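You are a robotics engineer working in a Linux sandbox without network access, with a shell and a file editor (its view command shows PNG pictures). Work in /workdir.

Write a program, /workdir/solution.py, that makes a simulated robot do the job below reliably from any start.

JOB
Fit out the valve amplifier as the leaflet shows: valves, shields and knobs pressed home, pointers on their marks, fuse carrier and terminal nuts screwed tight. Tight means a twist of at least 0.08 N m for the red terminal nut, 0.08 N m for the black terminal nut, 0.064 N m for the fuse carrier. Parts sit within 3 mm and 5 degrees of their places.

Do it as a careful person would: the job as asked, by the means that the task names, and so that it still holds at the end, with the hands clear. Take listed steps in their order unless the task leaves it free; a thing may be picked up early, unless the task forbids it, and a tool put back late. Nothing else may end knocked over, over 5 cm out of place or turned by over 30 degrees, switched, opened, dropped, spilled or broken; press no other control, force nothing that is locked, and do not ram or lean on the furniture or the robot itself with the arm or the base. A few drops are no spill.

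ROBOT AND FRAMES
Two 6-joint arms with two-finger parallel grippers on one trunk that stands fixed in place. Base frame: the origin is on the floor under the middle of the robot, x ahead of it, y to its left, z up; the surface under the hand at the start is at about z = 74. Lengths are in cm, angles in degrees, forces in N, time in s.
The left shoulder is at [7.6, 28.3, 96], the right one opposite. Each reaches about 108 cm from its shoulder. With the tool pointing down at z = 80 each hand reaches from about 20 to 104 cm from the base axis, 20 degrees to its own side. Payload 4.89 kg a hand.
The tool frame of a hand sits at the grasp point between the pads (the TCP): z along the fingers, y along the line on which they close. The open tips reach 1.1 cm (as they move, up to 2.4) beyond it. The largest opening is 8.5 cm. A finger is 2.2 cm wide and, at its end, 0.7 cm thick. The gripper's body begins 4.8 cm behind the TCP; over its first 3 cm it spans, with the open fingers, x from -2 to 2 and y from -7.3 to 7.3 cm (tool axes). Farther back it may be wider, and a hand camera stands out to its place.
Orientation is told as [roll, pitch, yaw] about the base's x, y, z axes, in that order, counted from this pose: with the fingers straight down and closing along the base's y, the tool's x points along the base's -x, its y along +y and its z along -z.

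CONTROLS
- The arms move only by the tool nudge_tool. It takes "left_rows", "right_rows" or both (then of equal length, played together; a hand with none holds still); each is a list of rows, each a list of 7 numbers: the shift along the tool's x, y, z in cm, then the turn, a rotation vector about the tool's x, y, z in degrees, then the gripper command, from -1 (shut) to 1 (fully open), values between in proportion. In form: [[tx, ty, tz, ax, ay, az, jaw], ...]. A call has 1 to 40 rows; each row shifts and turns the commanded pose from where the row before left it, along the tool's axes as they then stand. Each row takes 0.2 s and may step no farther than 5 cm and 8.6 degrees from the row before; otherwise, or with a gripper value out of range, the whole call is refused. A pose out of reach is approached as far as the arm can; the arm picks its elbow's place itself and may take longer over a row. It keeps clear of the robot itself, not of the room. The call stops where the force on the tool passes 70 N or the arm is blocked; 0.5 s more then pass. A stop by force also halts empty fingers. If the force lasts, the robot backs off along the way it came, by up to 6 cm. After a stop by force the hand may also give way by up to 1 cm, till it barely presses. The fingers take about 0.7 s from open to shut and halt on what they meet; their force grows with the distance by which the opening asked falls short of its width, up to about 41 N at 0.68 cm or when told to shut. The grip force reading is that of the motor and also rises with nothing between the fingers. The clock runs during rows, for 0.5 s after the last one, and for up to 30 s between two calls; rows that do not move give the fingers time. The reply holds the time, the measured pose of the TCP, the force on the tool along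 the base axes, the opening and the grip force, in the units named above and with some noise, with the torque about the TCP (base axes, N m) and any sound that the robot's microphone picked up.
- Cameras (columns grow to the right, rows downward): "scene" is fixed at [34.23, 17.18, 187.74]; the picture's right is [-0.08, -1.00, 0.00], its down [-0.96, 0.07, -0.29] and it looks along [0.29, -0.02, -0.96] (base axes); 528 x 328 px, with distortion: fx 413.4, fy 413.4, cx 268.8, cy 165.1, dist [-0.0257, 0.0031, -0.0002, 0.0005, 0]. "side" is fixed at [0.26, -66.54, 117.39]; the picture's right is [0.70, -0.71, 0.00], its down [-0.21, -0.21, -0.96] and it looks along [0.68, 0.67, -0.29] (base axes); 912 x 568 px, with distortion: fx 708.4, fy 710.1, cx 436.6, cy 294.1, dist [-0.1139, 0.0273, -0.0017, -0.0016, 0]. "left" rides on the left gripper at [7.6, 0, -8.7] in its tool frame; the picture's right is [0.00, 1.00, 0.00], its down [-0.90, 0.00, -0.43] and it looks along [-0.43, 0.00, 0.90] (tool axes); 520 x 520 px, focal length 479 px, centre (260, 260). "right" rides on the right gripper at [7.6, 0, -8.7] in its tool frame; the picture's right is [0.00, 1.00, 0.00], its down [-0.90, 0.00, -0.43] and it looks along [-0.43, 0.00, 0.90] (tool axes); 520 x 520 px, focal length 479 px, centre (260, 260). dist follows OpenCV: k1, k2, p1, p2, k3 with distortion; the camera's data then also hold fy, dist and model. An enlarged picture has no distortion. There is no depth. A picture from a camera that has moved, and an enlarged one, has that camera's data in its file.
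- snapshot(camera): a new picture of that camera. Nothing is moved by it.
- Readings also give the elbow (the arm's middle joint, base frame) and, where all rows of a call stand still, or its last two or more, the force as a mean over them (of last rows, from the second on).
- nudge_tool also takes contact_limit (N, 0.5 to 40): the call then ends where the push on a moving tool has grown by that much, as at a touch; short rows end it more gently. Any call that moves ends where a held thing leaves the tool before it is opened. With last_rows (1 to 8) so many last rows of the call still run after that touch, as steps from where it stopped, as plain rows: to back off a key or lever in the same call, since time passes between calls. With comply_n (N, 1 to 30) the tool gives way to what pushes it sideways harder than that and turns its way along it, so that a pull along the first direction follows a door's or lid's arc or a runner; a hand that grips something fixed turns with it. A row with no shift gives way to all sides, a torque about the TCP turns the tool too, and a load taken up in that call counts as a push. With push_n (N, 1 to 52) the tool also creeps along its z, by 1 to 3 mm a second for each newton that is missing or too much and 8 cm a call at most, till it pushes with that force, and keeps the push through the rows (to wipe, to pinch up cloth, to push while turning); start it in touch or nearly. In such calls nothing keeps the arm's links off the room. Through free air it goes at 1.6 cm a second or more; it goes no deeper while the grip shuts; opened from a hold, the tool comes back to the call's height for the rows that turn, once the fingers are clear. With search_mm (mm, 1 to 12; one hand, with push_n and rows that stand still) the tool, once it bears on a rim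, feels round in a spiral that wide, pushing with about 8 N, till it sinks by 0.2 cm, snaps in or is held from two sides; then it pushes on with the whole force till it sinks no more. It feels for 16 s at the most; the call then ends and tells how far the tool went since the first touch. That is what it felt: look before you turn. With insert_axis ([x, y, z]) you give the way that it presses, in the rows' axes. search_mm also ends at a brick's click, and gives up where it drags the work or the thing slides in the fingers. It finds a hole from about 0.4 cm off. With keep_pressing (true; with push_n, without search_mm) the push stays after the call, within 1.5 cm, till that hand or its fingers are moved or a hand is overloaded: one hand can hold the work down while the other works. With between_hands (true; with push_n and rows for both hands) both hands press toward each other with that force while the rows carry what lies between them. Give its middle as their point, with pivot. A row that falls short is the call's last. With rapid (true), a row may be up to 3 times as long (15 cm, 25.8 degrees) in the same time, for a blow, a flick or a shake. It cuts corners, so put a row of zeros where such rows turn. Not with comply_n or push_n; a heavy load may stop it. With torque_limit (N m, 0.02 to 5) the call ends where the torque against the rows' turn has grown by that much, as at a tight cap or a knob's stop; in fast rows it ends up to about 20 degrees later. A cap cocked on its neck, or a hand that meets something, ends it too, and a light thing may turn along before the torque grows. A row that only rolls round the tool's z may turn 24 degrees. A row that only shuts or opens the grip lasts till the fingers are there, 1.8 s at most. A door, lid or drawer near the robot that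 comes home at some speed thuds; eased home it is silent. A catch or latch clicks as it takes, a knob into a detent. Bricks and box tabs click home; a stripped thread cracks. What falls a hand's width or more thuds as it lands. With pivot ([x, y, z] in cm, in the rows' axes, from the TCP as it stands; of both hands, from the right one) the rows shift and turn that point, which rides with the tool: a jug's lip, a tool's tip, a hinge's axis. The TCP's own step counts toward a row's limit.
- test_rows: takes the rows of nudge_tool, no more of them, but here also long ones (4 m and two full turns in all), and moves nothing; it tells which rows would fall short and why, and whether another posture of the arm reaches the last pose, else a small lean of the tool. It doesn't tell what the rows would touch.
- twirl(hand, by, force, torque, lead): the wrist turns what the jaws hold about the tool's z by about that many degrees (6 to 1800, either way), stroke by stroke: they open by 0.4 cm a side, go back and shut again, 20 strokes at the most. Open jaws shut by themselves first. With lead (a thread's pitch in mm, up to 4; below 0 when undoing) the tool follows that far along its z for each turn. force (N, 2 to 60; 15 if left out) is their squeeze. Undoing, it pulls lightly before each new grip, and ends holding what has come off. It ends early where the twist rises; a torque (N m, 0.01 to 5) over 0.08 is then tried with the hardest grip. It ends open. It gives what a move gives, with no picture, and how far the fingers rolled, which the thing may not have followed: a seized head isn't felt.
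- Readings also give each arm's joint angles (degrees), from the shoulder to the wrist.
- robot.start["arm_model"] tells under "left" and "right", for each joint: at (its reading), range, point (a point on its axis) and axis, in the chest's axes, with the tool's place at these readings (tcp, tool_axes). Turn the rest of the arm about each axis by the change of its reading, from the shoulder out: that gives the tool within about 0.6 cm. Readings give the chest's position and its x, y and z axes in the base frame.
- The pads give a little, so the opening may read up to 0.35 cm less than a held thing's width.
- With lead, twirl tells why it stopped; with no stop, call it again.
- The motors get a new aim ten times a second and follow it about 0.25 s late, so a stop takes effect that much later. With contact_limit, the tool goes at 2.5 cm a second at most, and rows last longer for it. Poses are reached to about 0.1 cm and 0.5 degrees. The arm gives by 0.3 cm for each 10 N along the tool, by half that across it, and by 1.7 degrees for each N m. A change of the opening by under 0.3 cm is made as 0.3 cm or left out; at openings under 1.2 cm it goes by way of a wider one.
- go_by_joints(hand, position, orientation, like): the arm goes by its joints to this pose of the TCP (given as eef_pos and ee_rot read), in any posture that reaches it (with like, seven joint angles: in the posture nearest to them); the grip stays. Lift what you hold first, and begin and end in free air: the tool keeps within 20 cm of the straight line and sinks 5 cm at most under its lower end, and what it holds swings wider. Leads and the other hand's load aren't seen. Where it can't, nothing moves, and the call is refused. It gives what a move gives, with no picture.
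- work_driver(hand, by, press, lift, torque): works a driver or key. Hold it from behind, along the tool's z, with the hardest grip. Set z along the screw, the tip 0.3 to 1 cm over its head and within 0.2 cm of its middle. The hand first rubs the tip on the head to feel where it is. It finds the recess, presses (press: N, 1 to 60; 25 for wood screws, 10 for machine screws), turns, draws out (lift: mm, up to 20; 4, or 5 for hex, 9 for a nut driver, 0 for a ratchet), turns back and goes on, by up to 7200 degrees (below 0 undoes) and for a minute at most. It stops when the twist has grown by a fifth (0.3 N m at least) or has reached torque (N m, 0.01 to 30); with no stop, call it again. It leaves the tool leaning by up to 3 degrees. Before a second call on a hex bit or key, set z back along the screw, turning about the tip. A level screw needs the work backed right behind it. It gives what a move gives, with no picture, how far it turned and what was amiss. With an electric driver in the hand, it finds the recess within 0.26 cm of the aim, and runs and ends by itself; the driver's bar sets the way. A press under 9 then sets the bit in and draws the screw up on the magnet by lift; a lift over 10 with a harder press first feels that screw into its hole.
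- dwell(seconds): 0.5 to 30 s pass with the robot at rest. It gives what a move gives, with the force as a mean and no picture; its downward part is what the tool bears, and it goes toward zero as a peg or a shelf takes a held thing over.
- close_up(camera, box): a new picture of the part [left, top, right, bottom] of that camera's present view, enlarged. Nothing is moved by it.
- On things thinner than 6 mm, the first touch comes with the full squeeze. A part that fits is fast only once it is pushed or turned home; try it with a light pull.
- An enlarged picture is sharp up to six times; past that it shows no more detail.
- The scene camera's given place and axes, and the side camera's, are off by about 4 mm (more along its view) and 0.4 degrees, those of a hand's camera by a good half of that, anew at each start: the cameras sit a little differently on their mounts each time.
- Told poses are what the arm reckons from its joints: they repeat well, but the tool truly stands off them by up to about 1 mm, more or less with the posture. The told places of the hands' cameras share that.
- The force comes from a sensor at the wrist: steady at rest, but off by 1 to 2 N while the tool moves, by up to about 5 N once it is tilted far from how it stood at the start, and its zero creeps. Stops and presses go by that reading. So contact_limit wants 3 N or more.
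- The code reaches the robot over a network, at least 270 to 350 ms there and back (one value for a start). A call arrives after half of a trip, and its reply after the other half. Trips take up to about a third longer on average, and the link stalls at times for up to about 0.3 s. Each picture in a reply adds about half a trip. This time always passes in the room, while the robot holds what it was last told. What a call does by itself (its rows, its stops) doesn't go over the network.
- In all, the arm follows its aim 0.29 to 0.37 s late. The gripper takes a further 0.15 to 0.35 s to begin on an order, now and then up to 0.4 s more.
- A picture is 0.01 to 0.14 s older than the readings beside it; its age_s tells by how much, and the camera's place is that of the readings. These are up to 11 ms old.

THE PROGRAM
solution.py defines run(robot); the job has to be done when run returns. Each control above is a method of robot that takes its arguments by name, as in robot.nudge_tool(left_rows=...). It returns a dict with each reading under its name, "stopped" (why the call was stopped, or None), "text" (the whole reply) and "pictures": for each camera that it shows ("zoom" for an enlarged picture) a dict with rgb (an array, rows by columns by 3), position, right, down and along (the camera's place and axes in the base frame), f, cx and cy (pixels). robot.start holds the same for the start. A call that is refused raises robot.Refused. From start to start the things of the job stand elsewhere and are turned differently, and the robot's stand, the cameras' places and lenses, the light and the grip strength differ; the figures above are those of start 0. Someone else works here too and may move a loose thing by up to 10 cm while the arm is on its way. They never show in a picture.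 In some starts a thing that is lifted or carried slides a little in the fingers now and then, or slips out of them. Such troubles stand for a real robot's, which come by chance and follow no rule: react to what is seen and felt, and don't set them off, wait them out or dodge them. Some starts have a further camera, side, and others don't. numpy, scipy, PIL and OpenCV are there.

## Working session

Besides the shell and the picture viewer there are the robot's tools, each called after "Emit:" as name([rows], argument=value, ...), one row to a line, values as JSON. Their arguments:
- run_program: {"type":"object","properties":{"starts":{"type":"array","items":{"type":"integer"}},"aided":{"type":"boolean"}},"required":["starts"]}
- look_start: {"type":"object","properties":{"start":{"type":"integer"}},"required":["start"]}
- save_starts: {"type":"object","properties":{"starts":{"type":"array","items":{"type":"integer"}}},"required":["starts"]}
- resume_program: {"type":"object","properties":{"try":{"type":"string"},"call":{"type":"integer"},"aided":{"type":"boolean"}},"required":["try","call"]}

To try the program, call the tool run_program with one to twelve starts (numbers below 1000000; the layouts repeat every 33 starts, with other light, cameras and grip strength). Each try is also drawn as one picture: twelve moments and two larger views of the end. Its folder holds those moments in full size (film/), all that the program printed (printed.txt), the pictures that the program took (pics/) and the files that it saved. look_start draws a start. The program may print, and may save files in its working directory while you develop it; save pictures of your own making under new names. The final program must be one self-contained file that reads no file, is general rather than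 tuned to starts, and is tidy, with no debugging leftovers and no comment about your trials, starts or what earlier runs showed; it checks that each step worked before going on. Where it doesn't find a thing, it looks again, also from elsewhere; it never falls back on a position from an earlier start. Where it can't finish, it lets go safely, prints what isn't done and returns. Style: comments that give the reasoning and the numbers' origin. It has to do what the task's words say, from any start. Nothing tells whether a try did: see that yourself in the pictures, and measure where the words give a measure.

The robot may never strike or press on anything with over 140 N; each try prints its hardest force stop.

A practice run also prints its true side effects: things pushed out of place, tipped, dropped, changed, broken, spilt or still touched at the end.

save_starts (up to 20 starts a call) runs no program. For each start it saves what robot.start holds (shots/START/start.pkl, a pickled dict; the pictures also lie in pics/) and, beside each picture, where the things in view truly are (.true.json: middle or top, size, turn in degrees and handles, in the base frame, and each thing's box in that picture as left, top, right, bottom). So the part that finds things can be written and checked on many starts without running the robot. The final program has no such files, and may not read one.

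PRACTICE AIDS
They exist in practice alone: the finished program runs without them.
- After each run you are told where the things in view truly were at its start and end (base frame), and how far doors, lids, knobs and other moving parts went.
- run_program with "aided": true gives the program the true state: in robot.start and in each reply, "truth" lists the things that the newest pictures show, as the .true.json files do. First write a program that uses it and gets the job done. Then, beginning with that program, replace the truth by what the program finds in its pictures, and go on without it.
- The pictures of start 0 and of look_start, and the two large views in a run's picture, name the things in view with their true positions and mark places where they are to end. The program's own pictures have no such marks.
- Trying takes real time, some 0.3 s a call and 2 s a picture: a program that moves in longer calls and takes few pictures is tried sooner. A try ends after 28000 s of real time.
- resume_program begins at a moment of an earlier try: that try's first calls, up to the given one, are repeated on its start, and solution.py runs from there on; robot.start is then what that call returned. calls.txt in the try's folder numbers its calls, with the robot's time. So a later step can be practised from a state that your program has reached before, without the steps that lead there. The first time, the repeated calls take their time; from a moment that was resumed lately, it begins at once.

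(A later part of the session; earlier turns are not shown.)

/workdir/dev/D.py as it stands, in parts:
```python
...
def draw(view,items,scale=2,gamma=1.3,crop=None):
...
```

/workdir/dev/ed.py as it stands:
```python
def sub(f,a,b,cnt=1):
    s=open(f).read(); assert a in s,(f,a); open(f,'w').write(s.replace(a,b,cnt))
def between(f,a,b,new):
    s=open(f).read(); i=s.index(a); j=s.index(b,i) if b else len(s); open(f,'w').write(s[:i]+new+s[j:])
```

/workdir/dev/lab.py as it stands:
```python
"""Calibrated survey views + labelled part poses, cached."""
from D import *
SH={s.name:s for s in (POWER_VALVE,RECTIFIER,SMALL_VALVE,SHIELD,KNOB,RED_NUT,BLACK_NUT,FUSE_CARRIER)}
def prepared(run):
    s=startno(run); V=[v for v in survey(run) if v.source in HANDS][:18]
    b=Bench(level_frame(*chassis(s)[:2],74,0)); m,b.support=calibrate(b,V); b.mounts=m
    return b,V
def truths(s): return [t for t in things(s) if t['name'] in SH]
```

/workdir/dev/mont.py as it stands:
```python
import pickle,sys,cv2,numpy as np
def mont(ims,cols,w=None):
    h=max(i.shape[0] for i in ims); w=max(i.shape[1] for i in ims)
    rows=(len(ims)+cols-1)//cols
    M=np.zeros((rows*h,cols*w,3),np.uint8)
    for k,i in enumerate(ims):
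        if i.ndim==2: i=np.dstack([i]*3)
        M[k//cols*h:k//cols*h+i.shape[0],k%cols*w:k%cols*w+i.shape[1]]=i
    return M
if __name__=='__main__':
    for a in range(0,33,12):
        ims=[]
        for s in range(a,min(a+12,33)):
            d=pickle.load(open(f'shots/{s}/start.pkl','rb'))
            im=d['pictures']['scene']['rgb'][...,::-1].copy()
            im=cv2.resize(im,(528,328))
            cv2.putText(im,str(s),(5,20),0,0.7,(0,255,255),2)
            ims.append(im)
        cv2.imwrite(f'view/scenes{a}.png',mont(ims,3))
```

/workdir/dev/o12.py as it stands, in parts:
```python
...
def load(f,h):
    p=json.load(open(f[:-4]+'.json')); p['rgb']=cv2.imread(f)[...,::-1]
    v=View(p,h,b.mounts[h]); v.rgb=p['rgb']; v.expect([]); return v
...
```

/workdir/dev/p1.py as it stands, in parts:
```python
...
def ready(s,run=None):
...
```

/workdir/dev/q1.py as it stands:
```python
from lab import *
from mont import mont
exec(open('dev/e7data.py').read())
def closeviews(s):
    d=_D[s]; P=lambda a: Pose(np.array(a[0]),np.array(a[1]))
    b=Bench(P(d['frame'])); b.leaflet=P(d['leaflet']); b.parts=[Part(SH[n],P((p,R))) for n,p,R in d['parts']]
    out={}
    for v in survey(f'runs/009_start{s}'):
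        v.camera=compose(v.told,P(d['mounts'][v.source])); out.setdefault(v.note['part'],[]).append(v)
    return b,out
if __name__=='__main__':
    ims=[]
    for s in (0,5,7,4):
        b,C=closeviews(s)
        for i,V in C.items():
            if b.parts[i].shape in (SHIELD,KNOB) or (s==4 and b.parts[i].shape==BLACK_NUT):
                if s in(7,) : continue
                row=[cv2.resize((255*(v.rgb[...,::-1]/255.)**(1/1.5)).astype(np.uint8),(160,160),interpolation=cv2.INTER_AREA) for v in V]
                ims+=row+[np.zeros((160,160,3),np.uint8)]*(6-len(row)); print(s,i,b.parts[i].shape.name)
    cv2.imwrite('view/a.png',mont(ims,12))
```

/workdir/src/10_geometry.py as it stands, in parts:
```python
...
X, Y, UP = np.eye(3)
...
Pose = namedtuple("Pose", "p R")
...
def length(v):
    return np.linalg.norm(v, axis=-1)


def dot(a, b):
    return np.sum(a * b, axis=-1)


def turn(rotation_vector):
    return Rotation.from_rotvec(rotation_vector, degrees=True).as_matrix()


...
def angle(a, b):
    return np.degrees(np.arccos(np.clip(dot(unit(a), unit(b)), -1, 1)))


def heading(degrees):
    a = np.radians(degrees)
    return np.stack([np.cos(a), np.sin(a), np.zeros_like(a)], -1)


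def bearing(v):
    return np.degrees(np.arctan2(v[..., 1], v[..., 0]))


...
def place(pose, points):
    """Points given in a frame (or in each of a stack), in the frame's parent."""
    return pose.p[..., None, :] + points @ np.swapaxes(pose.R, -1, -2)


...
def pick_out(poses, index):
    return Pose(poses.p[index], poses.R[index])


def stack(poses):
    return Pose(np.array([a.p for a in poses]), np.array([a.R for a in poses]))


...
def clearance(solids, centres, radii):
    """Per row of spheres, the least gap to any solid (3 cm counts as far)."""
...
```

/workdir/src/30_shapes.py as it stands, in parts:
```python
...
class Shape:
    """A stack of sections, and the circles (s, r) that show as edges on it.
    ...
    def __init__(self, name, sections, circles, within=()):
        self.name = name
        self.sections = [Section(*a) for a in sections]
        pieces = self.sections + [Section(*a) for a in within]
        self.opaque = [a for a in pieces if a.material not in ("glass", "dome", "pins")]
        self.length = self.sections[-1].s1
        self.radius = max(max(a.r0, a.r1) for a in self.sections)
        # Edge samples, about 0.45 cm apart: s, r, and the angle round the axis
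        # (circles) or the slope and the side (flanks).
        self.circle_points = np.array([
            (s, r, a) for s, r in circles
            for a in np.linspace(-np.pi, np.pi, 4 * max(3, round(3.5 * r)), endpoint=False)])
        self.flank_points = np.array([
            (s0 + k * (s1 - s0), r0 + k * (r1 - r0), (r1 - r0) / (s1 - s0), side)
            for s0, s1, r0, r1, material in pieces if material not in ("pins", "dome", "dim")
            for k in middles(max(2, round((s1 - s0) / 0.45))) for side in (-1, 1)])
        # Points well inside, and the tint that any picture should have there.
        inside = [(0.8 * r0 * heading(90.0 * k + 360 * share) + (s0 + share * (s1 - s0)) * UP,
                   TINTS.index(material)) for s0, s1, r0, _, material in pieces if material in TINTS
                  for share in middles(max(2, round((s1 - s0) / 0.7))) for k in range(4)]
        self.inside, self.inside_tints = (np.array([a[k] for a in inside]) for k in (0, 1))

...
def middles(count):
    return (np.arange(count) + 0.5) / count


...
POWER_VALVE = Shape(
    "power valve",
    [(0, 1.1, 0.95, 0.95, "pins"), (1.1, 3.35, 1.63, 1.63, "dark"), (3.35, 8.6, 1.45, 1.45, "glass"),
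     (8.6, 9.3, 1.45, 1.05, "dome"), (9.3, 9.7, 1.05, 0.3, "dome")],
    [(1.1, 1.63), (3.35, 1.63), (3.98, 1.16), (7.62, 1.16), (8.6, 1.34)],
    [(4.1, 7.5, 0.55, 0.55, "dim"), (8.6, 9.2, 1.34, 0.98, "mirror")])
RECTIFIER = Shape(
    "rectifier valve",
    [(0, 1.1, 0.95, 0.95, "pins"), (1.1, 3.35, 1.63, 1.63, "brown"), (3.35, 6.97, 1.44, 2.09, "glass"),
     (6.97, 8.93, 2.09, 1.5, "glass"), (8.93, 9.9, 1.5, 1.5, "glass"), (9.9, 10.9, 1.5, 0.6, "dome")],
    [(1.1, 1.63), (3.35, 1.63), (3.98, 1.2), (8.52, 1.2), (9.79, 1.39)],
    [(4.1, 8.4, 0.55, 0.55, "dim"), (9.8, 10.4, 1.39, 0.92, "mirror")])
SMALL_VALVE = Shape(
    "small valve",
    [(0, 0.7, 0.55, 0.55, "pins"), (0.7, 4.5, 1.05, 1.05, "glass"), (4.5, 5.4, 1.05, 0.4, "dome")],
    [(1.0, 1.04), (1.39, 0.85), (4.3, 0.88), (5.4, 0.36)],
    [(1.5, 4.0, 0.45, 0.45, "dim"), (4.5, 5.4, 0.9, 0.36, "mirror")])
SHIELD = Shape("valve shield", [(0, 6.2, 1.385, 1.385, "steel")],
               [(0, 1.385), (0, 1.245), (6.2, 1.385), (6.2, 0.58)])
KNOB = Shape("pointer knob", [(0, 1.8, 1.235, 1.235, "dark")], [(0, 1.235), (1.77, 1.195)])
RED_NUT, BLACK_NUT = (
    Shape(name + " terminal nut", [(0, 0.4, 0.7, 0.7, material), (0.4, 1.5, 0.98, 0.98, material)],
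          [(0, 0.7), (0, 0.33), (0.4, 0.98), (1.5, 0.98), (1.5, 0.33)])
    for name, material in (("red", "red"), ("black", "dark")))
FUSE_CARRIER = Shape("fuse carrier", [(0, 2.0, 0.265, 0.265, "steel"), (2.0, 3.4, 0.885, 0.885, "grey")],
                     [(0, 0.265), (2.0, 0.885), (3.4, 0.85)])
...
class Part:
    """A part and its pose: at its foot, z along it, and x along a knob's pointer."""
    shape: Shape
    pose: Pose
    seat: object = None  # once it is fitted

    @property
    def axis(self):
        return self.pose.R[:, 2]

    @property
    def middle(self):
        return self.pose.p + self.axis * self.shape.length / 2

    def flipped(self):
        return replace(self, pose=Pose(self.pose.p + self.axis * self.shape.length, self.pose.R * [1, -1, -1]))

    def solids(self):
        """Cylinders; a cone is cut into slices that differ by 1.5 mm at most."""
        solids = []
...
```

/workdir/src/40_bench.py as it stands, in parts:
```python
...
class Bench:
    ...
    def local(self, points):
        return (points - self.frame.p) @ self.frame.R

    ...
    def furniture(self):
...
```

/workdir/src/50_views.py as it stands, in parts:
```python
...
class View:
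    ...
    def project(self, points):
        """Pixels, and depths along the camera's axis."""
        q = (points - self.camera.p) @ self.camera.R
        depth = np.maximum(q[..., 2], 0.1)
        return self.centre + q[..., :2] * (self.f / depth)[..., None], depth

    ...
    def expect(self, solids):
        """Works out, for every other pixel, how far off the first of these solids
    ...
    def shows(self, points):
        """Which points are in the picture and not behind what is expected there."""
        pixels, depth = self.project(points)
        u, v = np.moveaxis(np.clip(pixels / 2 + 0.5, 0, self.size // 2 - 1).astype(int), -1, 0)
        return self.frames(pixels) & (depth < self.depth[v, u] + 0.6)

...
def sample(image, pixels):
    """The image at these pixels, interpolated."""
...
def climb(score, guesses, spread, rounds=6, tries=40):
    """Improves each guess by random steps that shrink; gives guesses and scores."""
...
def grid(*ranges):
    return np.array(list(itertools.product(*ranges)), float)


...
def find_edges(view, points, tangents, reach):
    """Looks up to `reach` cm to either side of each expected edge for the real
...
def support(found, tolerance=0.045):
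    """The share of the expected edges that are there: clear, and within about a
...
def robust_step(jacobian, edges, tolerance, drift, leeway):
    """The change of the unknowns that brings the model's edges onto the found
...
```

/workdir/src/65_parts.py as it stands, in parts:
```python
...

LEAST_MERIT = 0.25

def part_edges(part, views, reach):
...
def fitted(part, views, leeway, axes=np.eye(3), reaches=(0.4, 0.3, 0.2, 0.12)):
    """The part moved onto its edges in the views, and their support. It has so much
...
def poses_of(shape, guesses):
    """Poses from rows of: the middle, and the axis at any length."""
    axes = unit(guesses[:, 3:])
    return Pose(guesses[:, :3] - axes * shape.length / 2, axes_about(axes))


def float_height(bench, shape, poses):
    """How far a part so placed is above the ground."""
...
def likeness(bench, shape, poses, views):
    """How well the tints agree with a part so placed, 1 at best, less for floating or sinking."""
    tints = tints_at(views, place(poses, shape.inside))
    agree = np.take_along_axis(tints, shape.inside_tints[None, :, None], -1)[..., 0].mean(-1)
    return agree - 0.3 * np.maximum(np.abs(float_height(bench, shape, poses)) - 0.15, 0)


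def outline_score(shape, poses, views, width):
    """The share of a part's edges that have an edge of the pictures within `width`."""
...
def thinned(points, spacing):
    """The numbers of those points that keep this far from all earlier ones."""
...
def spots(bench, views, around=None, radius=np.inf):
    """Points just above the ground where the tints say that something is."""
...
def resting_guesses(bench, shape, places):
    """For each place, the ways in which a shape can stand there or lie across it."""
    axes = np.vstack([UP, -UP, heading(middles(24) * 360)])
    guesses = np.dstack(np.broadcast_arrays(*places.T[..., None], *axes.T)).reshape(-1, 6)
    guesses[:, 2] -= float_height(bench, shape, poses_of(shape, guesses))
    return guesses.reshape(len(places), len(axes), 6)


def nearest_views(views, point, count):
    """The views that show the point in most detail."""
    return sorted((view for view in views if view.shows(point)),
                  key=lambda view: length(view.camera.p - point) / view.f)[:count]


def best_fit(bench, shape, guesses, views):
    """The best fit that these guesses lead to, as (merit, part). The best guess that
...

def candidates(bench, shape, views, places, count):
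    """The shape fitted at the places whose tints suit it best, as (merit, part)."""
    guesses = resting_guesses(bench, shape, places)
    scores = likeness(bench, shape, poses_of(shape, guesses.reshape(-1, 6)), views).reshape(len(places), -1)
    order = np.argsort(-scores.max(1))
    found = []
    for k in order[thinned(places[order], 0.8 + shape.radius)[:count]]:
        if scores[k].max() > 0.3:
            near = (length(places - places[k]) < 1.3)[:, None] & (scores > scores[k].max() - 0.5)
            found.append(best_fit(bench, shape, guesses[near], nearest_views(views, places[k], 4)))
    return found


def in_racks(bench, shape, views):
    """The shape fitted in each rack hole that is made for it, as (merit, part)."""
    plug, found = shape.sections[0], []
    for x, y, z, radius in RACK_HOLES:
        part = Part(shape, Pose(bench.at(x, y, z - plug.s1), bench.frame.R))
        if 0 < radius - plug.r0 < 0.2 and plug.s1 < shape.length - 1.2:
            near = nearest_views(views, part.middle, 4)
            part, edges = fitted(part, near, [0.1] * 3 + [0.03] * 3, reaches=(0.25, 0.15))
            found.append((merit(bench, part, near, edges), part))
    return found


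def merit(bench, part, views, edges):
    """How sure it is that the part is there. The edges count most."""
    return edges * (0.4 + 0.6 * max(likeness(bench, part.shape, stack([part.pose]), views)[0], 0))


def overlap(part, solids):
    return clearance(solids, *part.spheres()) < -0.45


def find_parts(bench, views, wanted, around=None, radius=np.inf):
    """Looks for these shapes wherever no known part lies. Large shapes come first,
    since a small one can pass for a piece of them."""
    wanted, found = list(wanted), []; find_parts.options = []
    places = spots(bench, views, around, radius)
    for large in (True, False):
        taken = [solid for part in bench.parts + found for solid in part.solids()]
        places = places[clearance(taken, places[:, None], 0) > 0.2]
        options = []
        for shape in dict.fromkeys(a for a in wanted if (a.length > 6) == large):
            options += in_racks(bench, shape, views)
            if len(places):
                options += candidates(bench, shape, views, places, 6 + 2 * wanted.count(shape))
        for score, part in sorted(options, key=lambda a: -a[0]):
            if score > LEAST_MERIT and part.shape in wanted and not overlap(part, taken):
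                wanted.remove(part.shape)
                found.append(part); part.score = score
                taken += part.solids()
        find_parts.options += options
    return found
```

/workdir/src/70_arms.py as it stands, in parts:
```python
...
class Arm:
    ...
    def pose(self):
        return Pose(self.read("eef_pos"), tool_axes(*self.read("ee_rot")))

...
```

View /workdir/view/a.png

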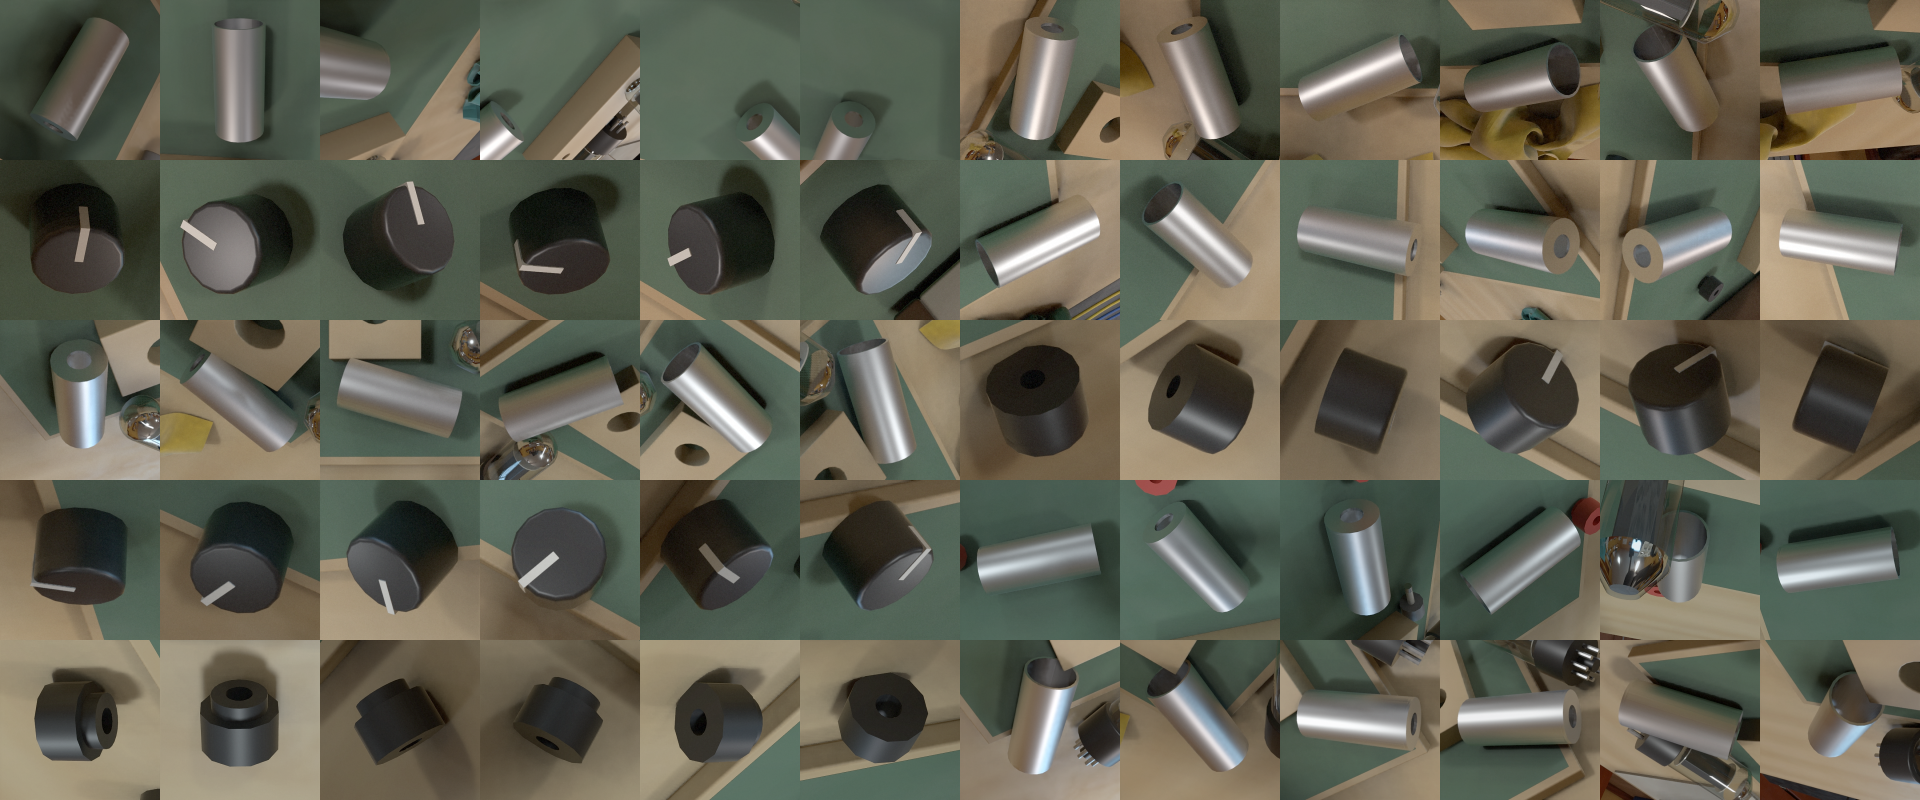

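```bash
cd /workdir; python - <<'E'
import sys; sys.path.insert(0,'dev')
from ed import *
f='src/65_parts.py'
between(f,'def candidates(','def in_racks(','''def candidates(bench, shape, views, places, count):
    """The shape fitted at the places whose tints suit it best, as (merit, part). A
    standing valve shows less of its tints than a lying one, so it is ranked apart."""
    guesses = resting_guesses(bench, shape, places)
    scores = likeness(bench, shape, poses_of(shape, guesses.reshape(-1, 6)), views).reshape(len(places), -1)
    found = []
    for ways, count in ((np.s_[:], count), (np.s_[:1], 3))[:1 + shape.large]:
        ranking = scores[:, ways].max(1)
        order = np.argsort(-ranking)
        for k in order[thinned(places[order], 0.8 + shape.radius)[:count]]:
            if ranking[k] > 0.3:
                near = (length(places - places[k]) < 1.3)[:, None] & (scores[:, ways] > ranking[k] - 0.5)
                found.append(best_fit(bench, shape, guesses[:, ways][near], nearest_views(views, places[k], 4)))
    return found


''')
between(f,'def find_parts(',None,'''def find_parts(bench, views, wanted, around=None, radius=np.inf):
    """Looks for these shapes wherever no known part lies. Large shapes come first,
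    since a small one can pass for a piece of them. Of each size the sure finds come
    first, which leaves fewer places to try for the rest."""
    wanted, found = list(wanted), []
    places = spots(bench, views, around, radius)
    for large, least in itertools.product((True, False), (SURE_MERIT, LEAST_MERIT)):
        taken = [solid for part in bench.parts + found for solid in part.solids()]
        places = places[clearance(taken, places[:, None], 0) > 0.2]
        options = []
        for shape in dict.fromkeys(a for a in wanted if a.large == large):
            options += in_racks(bench, shape, views)
            if len(places):
                options += candidates(bench, shape, views, places, 4 + 2 * wanted.count(shape))
        for score, part in sorted(options, key=lambda a: -a[0]):
            if score > least and part.shape in wanted and not overlap(part, taken):
                wanted.remove(part.shape)
                found.append(part)
                taken += part.solids()
    return found


def top_views(part, views):
    """The views that show the part's top face at a slant of 20 degrees or more."""
    return [view for view in views if view.shows(part.top) and angle(view.camera.p - part.top, part.axis) < 70]


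def read_pointer(knob, views):
    """The knob with its x along its pointer, a bright bar on its top, and how
    clearly that shows, from 0 to 1."""
    rolls = knob.pose.R @ turn(np.arange(0, 360, 4)[:, None] * UP)
    marks = grid(np.linspace(0.25, 1.05, 6), (0, -0.25, 0.25), [POINTER_HEIGHT])
    contrast = 0
    for view in views:
        pixels = view.project(place(Pose(knob.pose.p, rolls), marks))[0]
        light = sample(view.colour, pixels).mean(-1).reshape(len(rolls), -1, 3)
        contrast = contrast + np.clip((light[..., 0] - light[..., 1:].max(-1)) / 0.4, 0, 1).mean(-1) / len(views)
    R = rolls[contrast.argmax()]
    # The bar's long edges give its direction. Its offset is left free, so that a
    # small error in the knob's place does not pass for a turn.
    marks = grid(np.linspace(0.25, 1.15, 16), (-POINTER_HALF_WIDTH, POINTER_HALF_WIDTH), [POINTER_HEIGHT])
    for _ in range(3):
        turns = []
        for view in views:
            points = place(Pose(knob.pose.p, R), marks)
            edges = find_edges(view, points, np.tile(R[:, 0], (len(marks), 1)), 0.09)
            terms = np.column_stack([marks[:, 0], marks[:, 1] > 0, marks[:, 1] < 0])
            jacobian = dot(edges.normals, R[:, 1])[:, None] * terms
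            turns.append(robust_step(jacobian, [edges], 0.03, np.zeros(3), [1, 0.3, 0.3])[0])
        R = R @ turn(np.degrees(np.mean(turns)) * UP)
    return replace(knob, pose=Pose(knob.pose.p, R)), contrast.max()


def top_mark(part, views):
    """How clearly what marks a knob's or a shield's top shows there; 0.4 if it can't be seen."""
    views = top_views(part, views)
    if not views or part.shape not in (KNOB, SHIELD):
        return 0.4
    if part.shape is KNOB:
        return read_pointer(part, views)[1]
    rim = heading(middles(24) * 360) @ part.pose.R.T
    return support([find_edges(view, part.top + SHIELD_HOLE * rim, np.cross(part.axis, rim), 0.15)
                    for view in views], 0.07)


def measured(bench, part, views):
    """The part fitted to close views, whichever way round suits them better, and its merit."""
    options = []
    for guess in (part, part.flipped()):
        guess, edges = fitted(guess, views, [0.5] * 3 + [0.3] * 3)
        score = merit(bench, guess, views, edges)
        options.append((score + top_mark(guess, views), score, guess))
    _, score, part = max(options, key=lambda a: a[0])
    if part.shape is KNOB and top_views(part, views):
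        part = read_pointer(part, top_views(part, views))[0]
    return part, score
''')
sub(f,'LEAST_MERIT = 0.25','LEAST_MERIT, SURE_MERIT = 0.25, 0.48')
f='src/30_shapes.py'
sub(f,"        self.radius = max(max(a.r0, a.r1) for a in self.sections)\n","        self.radius = max(max(a.r0, a.r1) for a in self.sections)\n        self.large = self.length > 6\n")
sub(f,'SHIELD = Shape("valve shield"','SHIELD_HOLE = 0.58\nSHIELD = Shape("valve shield"')
sub(f,'(6.2, 1.385), (6.2, 0.58)])','(6.2, 1.385), (6.2, SHIELD_HOLE)])\nPOINTER_HEIGHT, POINTER_HALF_WIDTH = 1.85, 0.1')
sub(f,'''    def flipped(self):
        return replace(self, pose=Pose(self.pose.p + self.axis * self.shape.length, self.pose.R * [1, -1, -1]))''','''    @property
    def top(self):
        return self.pose.p + self.axis * self.shape.length

    def flipped(self):
        return replace(self, pose=Pose(self.top, self.pose.R * [1, -1, -1]))''')
E
cat > dev/p2.py <<'E'
from p1 import *
KIT=[RED_NUT,BLACK_NUT,FUSE_CARRIER]+3*[KNOB]+2*[SMALL_VALVE,SHIELD]+[RECTIFIER]+4*[POWER_VALVE]
def report(s,F,b=None,V=None):
    T=truths(s); row=''; used=set()
    for p in sorted(F,key=lambda p:list(SH).index(p.shape.name)):
        t=min((t for t in T if t['name']==p.shape.name),key=lambda t:length(p.middle-t['centre'])); d=length(p.middle-t['centre']); dt=angle(p.axis,UP)-t['tilt']
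        sc=0
        if V: W=nearest_views(V,p.middle,4); sc=merit(b,p,W,support(part_edges(p,W,.12)))
        row+=' %s%.2f'%(p.shape.name[:2],sc)+('' if d<.35 and abs(dt)<8 else '(!%.1f %d)'%(d,dt))
    return row
if __name__=='__main__':
  for s in map(int,sys.argv[1:]):
    b,V,sc=ready(s); t0=time.time(); F=find_parts(b,V,KIT)
    print(s,len(F),report(s,F,b,V),round(time.time()-t0,1))
    b.parts=F; os.makedirs('dev/cache',exist_ok=True)
    pickle.dump(dict(frame=tuple(b.frame),leaflet=tuple(b.leaflet),mounts={h:tuple(m) for h,m in b.mounts.items()},parts=[(p.shape.name,tuple(p.pose)) for p in F],cloths=[(h.corner,h.field<0) for h in b.cloths]),open(f'dev/cache/{s}.pkl','wb'))
E
cat > dev/q2.py <<'E'
from q1 import *
for s in (0,5,7,4):
    b,C=closeviews(s)
    for i,V in C.items():
        p=b.parts[i]
        if p.shape not in (SHIELD,KNOB,BLACK_NUT,RED_NUT): continue
        for v in V: v.expect(b.furniture())
        q,e=fitted(p,V[:2] if (s,i) in((0,6),(7,6)) else V,[.5]*3+[.3]*3)
        f,_=fitted(q.flipped(),V,[.5]*3+[.3]*3)
        print(s,i,p.shape.name,'%.2f'%e,'top',['%.2f'%top_mark(q,[v]) for v in top_views(q,V)],'foot',['%.2f'%top_mark(f,[v]) for v in top_views(f,V)],'flip support %.2f'%_)
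        if p.shape is KNOB:
            if top_mark(f,V)>top_mark(q,V): q=f
            t=min(truths(s),key=lambda t:length(q.middle-t['centre']))
            print('    ',t.get('yaw',t.get('turn')),[(round(float(bearing(read_pointer(q,[v])[0].pose.R[:,0])),1)) for v in top_views(q,V)])
E
(python dev/p2.py 0 1 2 3 4 5 > /tmp/a.txt &  python dev/p2.py 6 7 8 9 10 11 > /tmp/b.txt; wait; cat /tmp/a.txt /tmp/b.txt); python dev/q2.py
```

```text
0 15  po0.51 po0.51 po0.49 po0.47 re0.53 sm0.53 sm0.49 va0.59 va0.54 po0.71 po0.68 po0.64 re0.66 bl0.61 fu0.55(!0.4 -13) 16.4
1 15  po0.58 po0.56 po0.45 po0.39 re0.52 sm0.54 sm0.42 va0.59 va0.49 po0.67 po0.66 po0.64 re0.34(!0.3 84) bl0.58 fu0.53 17.6
2 14  po0.51 po0.48 po0.47 po0.42 sm0.50 sm0.48 va0.61 va0.50 po0.72 po0.69 po0.69 re0.75 bl0.61 fu0.54 19.7
3 15  po0.52 po0.50 po0.50 po0.47 re0.50 sm0.51 sm0.50 va0.59 va0.50 po0.77 po0.67 po0.65 re0.73 bl0.65 fu0.57 15.0
4 15  po0.52 po0.49 po0.49 po0.45 re0.58 sm0.52 sm0.51 va0.54 va0.50 po0.72(!0.4 0) po0.67 po0.63 re0.67 bl0.40 fu0.49 16.1
5 15  po0.47 po0.44 po0.44 po0.38 re0.45 sm0.47 sm0.41 va0.54 va0.51 po0.68 po0.63 po0.37(!0.5 1) re0.66 bl0.62 fu0.56 18.8
6 15  po0.52 po0.49 po0.37 po0.35(!0.5 2) re0.48 sm0.56 sm0.44 va0.62 va0.53 po0.73 po0.82 po0.69 re0.66 bl0.62 fu0.49 18.8
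7 14  po0.51 po0.51 po0.47 re0.51 sm0.54(!29.5 4) sm0.52 va0.59 va0.59 po0.71 po0.69 po0.64 re0.80 bl0.75 fu0.53 16.2
8 15  po0.60 po0.55 po0.52 po0.49 re0.56 sm0.50 sm0.47 va0.64 va0.52 po0.70 po0.69 po0.63 re0.77 bl0.67 fu0.61 14.1
9 15  po0.54 po0.53 po0.51 po0.43 re0.55 sm0.54 sm0.51 va0.65 va0.63 po0.72 po0.68 po0.66 re0.79 bl0.69 fu0.59 15.4
10 15  po0.51 po0.50 po0.50 po0.39 re0.51 sm0.50 sm0.46 va0.66 va0.47 po0.76 po0.70 po0.59(!0.2 177) re0.64 bl0.60 fu0.48 19.5
11 15  po0.50 po0.48 po0.46 po0.39 re0.55 sm0.53 sm0.42 va0.58 va0.56 po0.70 po0.67 po0.58(!0.2 176) re0.62 bl0.58 fu0.57 19.9
0 6 valve shield 0.74 top [] foot ['0.16', '0.20'] flip support 0.33
0 12 red terminal nut 0.83 top ['0.40', '0.40', '0.40', '0.40', '0.40', '0.40'] foot [] flip support 0.44
0 13 black terminal nut 0.78 top ['0.40', '0.40', '0.40', '0.40', '0.40', '0.40'] foot [] flip support 0.47
0 8 valve shield 0.75 top ['0.81'] foot ['0.49', '0.36'] flip support 0.66
0 9 pointer knob 0.75 top ['1.00', '1.00', '1.00', '1.00', '1.00', '1.00'] foot [] flip support 0.66
     32.0 [122.0, 123.2, 121.0, 124.6, 122.1, 118.8]
5 6 valve shield 0.67 top ['0.81', '0.82'] foot ['0.48'] flip support 0.60
5 8 valve shield 0.68 top [] foot ['0.81'] flip support 0.75
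5 9 pointer knob 0.36 top ['0.33', '0.37'] foot ['0.14', '0.17', '0.42'] flip support 0.39
     98.0 [-179.6, -8.8]
5 10 pointer knob 0.74 top ['1.00', '1.00', '1.00', '1.00', '1.00', '1.00'] foot [] flip support 0.70
     70.0 [161.0, 160.4, 159.4, 159.8, 160.3, 158.3]
7 6 valve shield 0.52 top ['0.16'] foot ['0.39', '0.19'] flip support 0.24
7 8 valve shield 0.76 top ['0.73'] foot ['0.38'] flip support 0.72
7 9 pointer knob 0.83 top ['1.00', '1.00', '1.00', '1.00', '1.00', '1.00'] foot [] flip support 0.70
     -97.0 [-7.2, -7.1, -7.3, -7.0, -7.2, -7.5]
4 6 valve shield 0.73 top ['0.78', '0.62'] foot ['0.25'] flip support 0.67
4 13 black terminal nut 0.74 top ['0.40', '0.40'] foot ['0.40', '0.40'] flip support 0.47
4 8 valve shield 0.69 top [] foot ['0.29', '0.35', '0.28'] flip support 0.63
```

```bash
cd /workdir; cat > dev/q3.py <<'E'
from p2 import *
for s,name in((2,'rectifier valve'),(7,'power valve')):
    b,V,_=ready(s); sh=SH[name]
    t=[t for t in truths(s) if t['name']==name and t['tilt']<5][0]; c=np.array(t['centre'])
    P=spots(b,V); print(s,c,b.local(c),'spots near',P[length((P-c)[:,:2])<1.5])
    g=resting_guesses(b,sh,P); sc=likeness(b,sh,poses_of(sh,g.reshape(-1,6)),V).reshape(len(P),-1)
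    near=length((P-c)[:,:2])<1.5; print(sc[near,0],g[near,0])
    o=np.argsort(-sc[:,0]); k=o[thinned(P[o],.8+sh.radius)[:8]]; print(sc[k,0],b.local(P[k]))
    p=Part(sh,Pose(c-UP*sh.length/2,np.eye(3))); W=nearest_views(V,c,4); q,e=fitted(p,W,[.5]*3+[.3]*3); print('true',e,merit(b,q,W,e),q.middle,likeness(b,sh,stack([q.pose]),W),float_height(b,sh,stack([q.pose])))
    print([(round(m,2),p.middle,p.axis) for m,p in candidates(b,sh,V,P,6) if length(p.middle-c)<4])
E
python dev/q3.py
```

```text
2 [93.5 19.5 80.2] [10.5  31.51  6.23] spots near [[92.2  19.69 75.87]
 [92.2  18.89 75.87]
 [93.8  20.49 75.87]
 [93.   20.09 75.87]
 [93.   19.29 75.87]
 [94.2  19.69 75.87]
 [94.6  20.49 75.87]
 [94.2  18.89 75.87]
 [93.   18.49 75.87]
 [93.   20.89 75.87]
 [93.8  18.09 75.87]]
[0.34 0.32 0.38 0.43 0.48 0.49 0.35 0.36 0.26 0.35 0.28] [[92.2  19.69 80.22  0.    0.    1.  ]
 [92.2  18.89 80.22  0.    0.    1.  ]
 [93.8  20.49 80.22  0.    0.    1.  ]
 [93.   20.09 80.22  0.    0.    1.  ]
 [93.   19.29 80.22  0.    0.    1.  ]
 [94.2  19.69 80.22  0.    0.    1.  ]
 [94.6  20.49 80.22  0.    0.    1.  ]
 [94.2  18.89 80.22  0.    0.    1.  ]
 [93.   18.49 80.22  0.    0.    1.  ]
 [93.   20.89 80.22  0.    0.    1.  ]
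 [93.8  18.09 80.22  0.    0.    1.  ]]
[0.62 0.6  0.55 0.49 0.49 0.49 0.48 0.48] [[ -3.6 -45.5   1.1]
 [  8.8  40.9   1.9]
 [ -2.  -42.7   1.1]
 [ 10.8  -9.1   1.9]
 [ 11.2  31.7   1.9]
 [ 11.2  12.1   1.9]
 [ 11.6 -11.9   1.9]
 [ 11.2  16.9   1.9]]
true 0.6461808356643403 0.4657639858736522 [93.47 19.5  80.26] [0.53] [0.04]
[]
7 [93.9 25.3 79.6] [10.9  32.24  5.64] spots near [[93.4  24.76 75.86]
 [93.4  25.56 75.86]
 [94.6  25.96 75.86]
 [94.6  25.16 75.86]
 [92.6  25.56 75.86]
 [93.8  26.76 75.86]
 [93.   26.36 75.86]
 [92.6  24.76 75.86]
 [95.   24.37 75.86]
 [93.4  23.96 75.86]
 [94.2  24.36 75.86]]
[0.39 0.39 0.49 0.52 0.37 0.4  0.4  0.36 0.35 0.27 0.43] [[93.4  24.76 79.61  0.    0.    1.  ]
 [93.4  25.56 79.61  0.    0.    1.  ]
 [94.6  25.96 79.61  0.    0.    1.  ]
 [94.6  25.16 79.61  0.    0.    1.  ]
 [92.6  25.56 79.61  0.    0.    1.  ]
 [93.8  26.76 79.61  0.    0.    1.  ]
 [93.   26.36 79.61  0.    0.    1.  ]
 [92.6  24.76 79.61  0.    0.    1.  ]
 [95.   24.37 79.61  0.    0.    1.  ]
 [93.4  23.96 79.61  0.    0.    1.  ]
 [94.2  24.36 79.61  0.    0.    1.  ]]
[0.83 0.74 0.7  0.69 0.63 0.62 0.57 0.53] [[ 11.6  27.3   1.9]
 [ -0.8 -30.3   1.9]
 [ 12.   42.9   1.1]
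 [ 12.   24.5   1.9]
 [ 14.4 -31.5   1.1]
 [ -3.2 -29.1   1.9]
 [-25.2  13.3   1.1]
 [ 12.4  22.1   1.9]]
true 0.6538559683931916 0.49324319425367497 [93.89 25.38 79.64] [0.59] [0.03]
[]
```

```bash
cd /workdir; python - <<'E'
import sys; sys.path.insert(0,'dev')
from ed import *
f='src/65_parts.py'
between(f,'def candidates(','def in_racks(','''def candidates(bench, shape, views, places, count):
    """The shape fitted at the places whose tints suit it best, as (merit, part)."""
    guesses = resting_guesses(bench, shape, places)
    scores = likeness(bench, shape, poses_of(shape, guesses.reshape(-1, 6)), views).reshape(len(places), -1)
    rankings = [(np.s_[:], scores.max(1), count)]
    if shape.large:
        # A standing valve shows little of its tints from above, so its outline counts too.
        standing = np.where(scores[:, 0] > 0.3, scores[:, 0], 0)
        if standing.any():
            poses = poses_of(shape, guesses[standing > 0, 0])
            standing[standing > 0] += 3 * outline_score(shape, poses, views, 0.35)
        rankings.append((np.s_[:1], standing, 4))
    found = []
    for ways, ranking, count in rankings:
        order = np.argsort(-ranking)
        for k in order[thinned(places[order], 0.8 + shape.radius)[:count]]:
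            if ranking[k] > 0.3:
                near = (length(places - places[k]) < 1.3)[:, None] & (scores[:, ways] > scores[k, ways].max() - 0.5)
                found.append(best_fit(bench, shape, guesses[:, ways][near], nearest_views(views, places[k], 4)))
    return found


''')
sub(f,'0.25, 0.48','0.25, 0.45')
E
(python dev/p2.py 2 1 5 > /tmp/a.txt &  python dev/p2.py 7 6 10 > /tmp/b.txt; wait; cat /tmp/a.txt /tmp/b.txt)
cat > dev/q4.py <<'E'
from q1 import *
b,C=closeviews(5); V=C[9]; p=b.parts[9]
for v in V: v.expect(b.furniture())
t=min(truths(5),key=lambda t:length(p.middle-t['centre'])); print(t,p.middle,p.axis)
ims=[]
for guess in (p,):
    g=np.array([[*guess.middle,*guess.axis]])
    for v in V: P,T,k=p.shape.edges(guess.pose.p,guess.axis,v.camera.p); ims.append(draw(v,[(P[k],(0,255,255))],scale=1,crop=(p.middle,4.3)))
    t0=time.time()
    g,sc=climb(lambda r:outline_score(KNOB,poses_of(KNOB,r),V,.12),np.repeat(g,4,0),[.3,.3,.1,.4,.4,.1],rounds=6,tries=40); print(g,sc,time.time()-t0)
    q,e=fitted(Part(KNOB,pick_out(poses_of(KNOB,g),sc.argmax())),V,[.5]*3+[.3]*3); print(e,q.middle,q.axis)
    for v in V: P,T,k=p.shape.edges(q.pose.p,q.axis,v.camera.p); ims.append(draw(v,[(P[k],(0,255,255))],scale=1,crop=(p.middle,4.3)))
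cv2.imwrite('view/a.png',mont([cv2.resize(i,(280,280)) for i in ims],6))
E
python dev/q4.py
```

```text
2 15  po0.51 po0.47 po0.47 po0.40 re0.46 sm0.50 sm0.48 va0.61 va0.50 po0.72 po0.68 po0.67 re0.75 bl0.60 fu0.54 15.9
1 15  po0.59 po0.56 po0.45 po0.40(!0.4 2) re0.52 sm0.54 sm0.42 va0.58 va0.49 po0.67 po0.66 po0.65 re0.36(!0.2 71) bl0.59 fu0.54 16.9
5 15  po0.47 po0.43 po0.38 po0.36 re0.45 sm0.47 sm0.41 va0.54 va0.51 po0.68 po0.63 po0.37(!0.5 1) re0.65 bl0.61 fu0.56 19.0
7 15  po0.54 po0.47 po0.49 po0.41 re0.51 sm0.54(!29.5 4) sm0.52 va0.59 va0.59 po0.69 po0.69 po0.66 re0.80 bl0.75 fu0.52 16.1
6 15  po0.51 po0.49 po0.36 po0.34(!0.5 2) re0.48 sm0.56 sm0.44 va0.62 va0.52 po0.73 po0.83 po0.69 re0.66 bl0.62 fu0.48 16.0
10 15  po0.51 po0.51 po0.51 po0.40 re0.48 sm0.50 sm0.46 va0.66 va0.48 po0.76 po0.69 po0.59(!0.2 178) re0.64 bl0.61 fu0.47 17.4
{'name': 'pointer knob', 'centre': [60.3, -20.7, 75.2], 'size': [2.5, 2.5, 1.8], 'yaw': 98.0, 'tilt': 86, 'foot_top_z': [73.5, 76.9]} [ 60.34 -20.71  75.25] [ 0.06 -0.99  0.15]
[[ 60.19 -20.59  75.17  -0.88  -0.13   0.09]
 [ 60.27 -20.68  74.92  -0.18  -1.34   0.16]
 [ 60.33 -20.96  75.15  -0.27  -1.93   0.02]
 [ 60.3  -20.79  75.16   0.1   -0.3   -0.06]] [0.79 0.66 0.63 0.63] 0.044007062911987305
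0.7490872465100996 [ 60.3  -20.6   75.18] [-0.98 -0.17  0.07]
```

```bash
cd /workdir; cat > dev/q5.py <<'E'
from p2 import *
s=7; b,V,_=ready(s); d=pickle.load(open(f'dev/cache/{s}.pkl','rb')); ims=[]
for n,p in d['parts']:
    p=Part(SH[n],Pose(*p))
    if p.shape is SMALL_VALVE:
        print(b.local(p.middle),p.axis)
        for v in nearest_views(V,p.middle,4): P,T,k=p.shape.edges(p.pose.p,p.axis,v.camera.p); ims.append(draw(v,[(P[k],(0,255,255))],scale=3,crop=(p.middle,10)))
print([(round(m,2),b.local(p.middle)) for m,p in in_racks(b,SMALL_VALVE,V)])
cv2.imwrite('view/a.png',mont([cv2.resize(i,(280,280)) for i in ims],4))
E
python dev/q5.py
```

```text
[-25.19  13.06   2.51] [-0.07  0.02  1.  ]
[ -4.   -25.     4.98] [-0.01 -0.    1.  ]
[(np.float64(0.45), array([-4.03, 33.5 ,  4.98])), (np.float64(0.52), array([ -4.  , -25.  ,   4.98]))]
```

```bash
cd /workdir; head -38 runs/008_start3/printed.txt | cut -c1-150; python - <<'E'
import pickle
log=pickle.load(open('runs/008_start3/log.pkl','rb'))
for c,a,r,*_ in log[:4]: print(c,{k:v for k,v in r.items() if k not in('text',)} if c=='snapshot' else '')
E
```

```text
left 5.2 [-0.01 -0.03  0.02] [ 0.19  0.11 -0.18] [13.25 14.95 84.06 74.09 84.33 12.  ]
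   cam off [-0.03 -0.04 -0.  ] [-0.09 -0.03 -0.05]
left 8.1 [ 0.06  0.09 -0.01] [-0.01 -0.35  0.22] [21.32 36.52 67.41 97.74 93.98 21.76]
   cam off [ 0.01 -0.07  0.01] [-0.2  -0.03 -0.06]
left 12.3 [-0.04  0.03 -0.04] [0.15 0.26 0.1 ] [ 31.02  43.24  64.28  98.27 121.2  -54.68]
   cam off [-0.06 -0.01 -0.05] [0.11 0.01 0.02]
left 19.4 [0.01 0.01 0.08] [ 0.09 -0.08 -0.1 ] [-10.95  29.14 113.81 149.36  32.95  83.18]
   cam off [-0.02 -0.    0.08] [-0.14 -0.05  0.03]
left 22.3 [-0.01 -0.04  0.03] [-0.15 -0.16  0.07] [-15.22  22.43  92.41 130.59  57.8  108.56]
   cam off [0.03 0.06 0.01] [-0.07 -0.16  0.09]
left 24.9 [-0.06  0.02  0.08] [-0.01  0.25  0.11] [-26.14  27.11  80.48 116.28  55.48  95.77]
   cam off [0.04 0.04 0.06] [-0.11 -0.08  0.08]
left 27.2 [0.05 0.03 0.03] [-0.24 -0.09  0.09] [-27.9   15.27  90.21 106.47  64.51  92.32]
   cam off [0.04 0.05 0.05] [-0.13  0.01  0.05]
left 30.1 [-0.03  0.1   0.01] [ 0.14  0.01 -0.09] [-36.49 -17.62 121.27 100.56  64.66  82.81]
   cam off [0.05 0.02 0.01] [-0.06  0.    0.09]
left 33.1 [-0.06 -0.06 -0.02] [ 0.18  0.11 -0.13] [-22.9   -7.49 127.79 127.51  52.97  65.74]
   cam off [0.04 0.04 0.03] [-0.06 -0.1  -0.05]
right 40.8 [-0.14  0.02  0.08] [-0.14  0.21  0.09] [17.98 17.58 80.74 73.9  82.36 16.33]
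   cam off [ 0.06 -0.05  0.09] [-0.01  0.14  0.05]
right 43.7 [-0.04  0.    0.  ] [ 0.18 -0.12  0.06] [24.28 39.57 62.23 95.41 93.65 24.71]
   cam off [0.1  0.02 0.09] [-0.11  0.08  0.07]
right 47.9 [ 0.03 -0.03 -0.04] [-0.05 -0.04 -0.04] [ 33.65  47.09  56.96  93.24 120.74 -51.65]
   cam off [-0.    0.13  0.02] [-0.06 -0.12  0.06]
right 55.0 [-0.06  0.03  0.06] [-0.11  0.13  0.12] [ -6.75  30.64 113.62 157.    33.65  90.75]
   cam off [-0.04 -0.1  -0.01] [ 0.08  0.03 -0.02]
right 58.0 [ 0.03 -0.1  -0.11] [-0.09 -0.15 -0.16] [-12.15  21.35  94.46 133.38  58.68 112.01]
   cam off [-0.1  -0.12 -0.03] [ 0.12  0.09 -0.01]
right 60.5 [-0.06 -0.01  0.02] [-0.05  0.24 -0.03] [-23.95  24.24  85.16 119.57  55.84  98.39]
   cam off [-0.06 -0.09  0.04] [0.04 0.03 0.02]
right 62.8 [-0.02  0.09 -0.01] [ 0.09 -0.39 -0.18] [-25.    11.98  94.74 109.1   64.59  95.54]
   cam off [-0.11 -0.05  0.03] [ 0.07 -0.12 -0.04]
right 65.7 [-0.01 -0.07 -0.03] [ 0.09  0.01 -0.18] [-30.93 -21.55 124.43 102.43  64.49  88.97]
   cam off [-0.08 -0.08 -0.02] [ 0.06 -0.09 -0.01]
right 69.2 [-0.08  0.04 -0.06] [-0.37  0.1   0.23] [  0.34  -0.2  112.93 120.35  74.06  56.9 ]
   cam off [ 0.01 -0.11 -0.03] [0.1  0.09 0.13]
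real 87.93839716911316 cpu 1.26993245 robot 72.8
nudge_tool 
nudge_tool 
snapshot {'stopped': None, 'taken': '', 'pictures': {'left': {'position': array([ 46.57,  15.42, 116.  ]), 'right': array([0.0033, 1.    , 0.0011]), 'down': array([ 1.    , -0.0033,  0.0036]), 'along': array([ 0.0036,  0.0011, -1.    ]), 'f': 479.1, 'cx': 260.0, 'cy': 260.0, 'age_s': 0.097}}}
nudge_tool 
```

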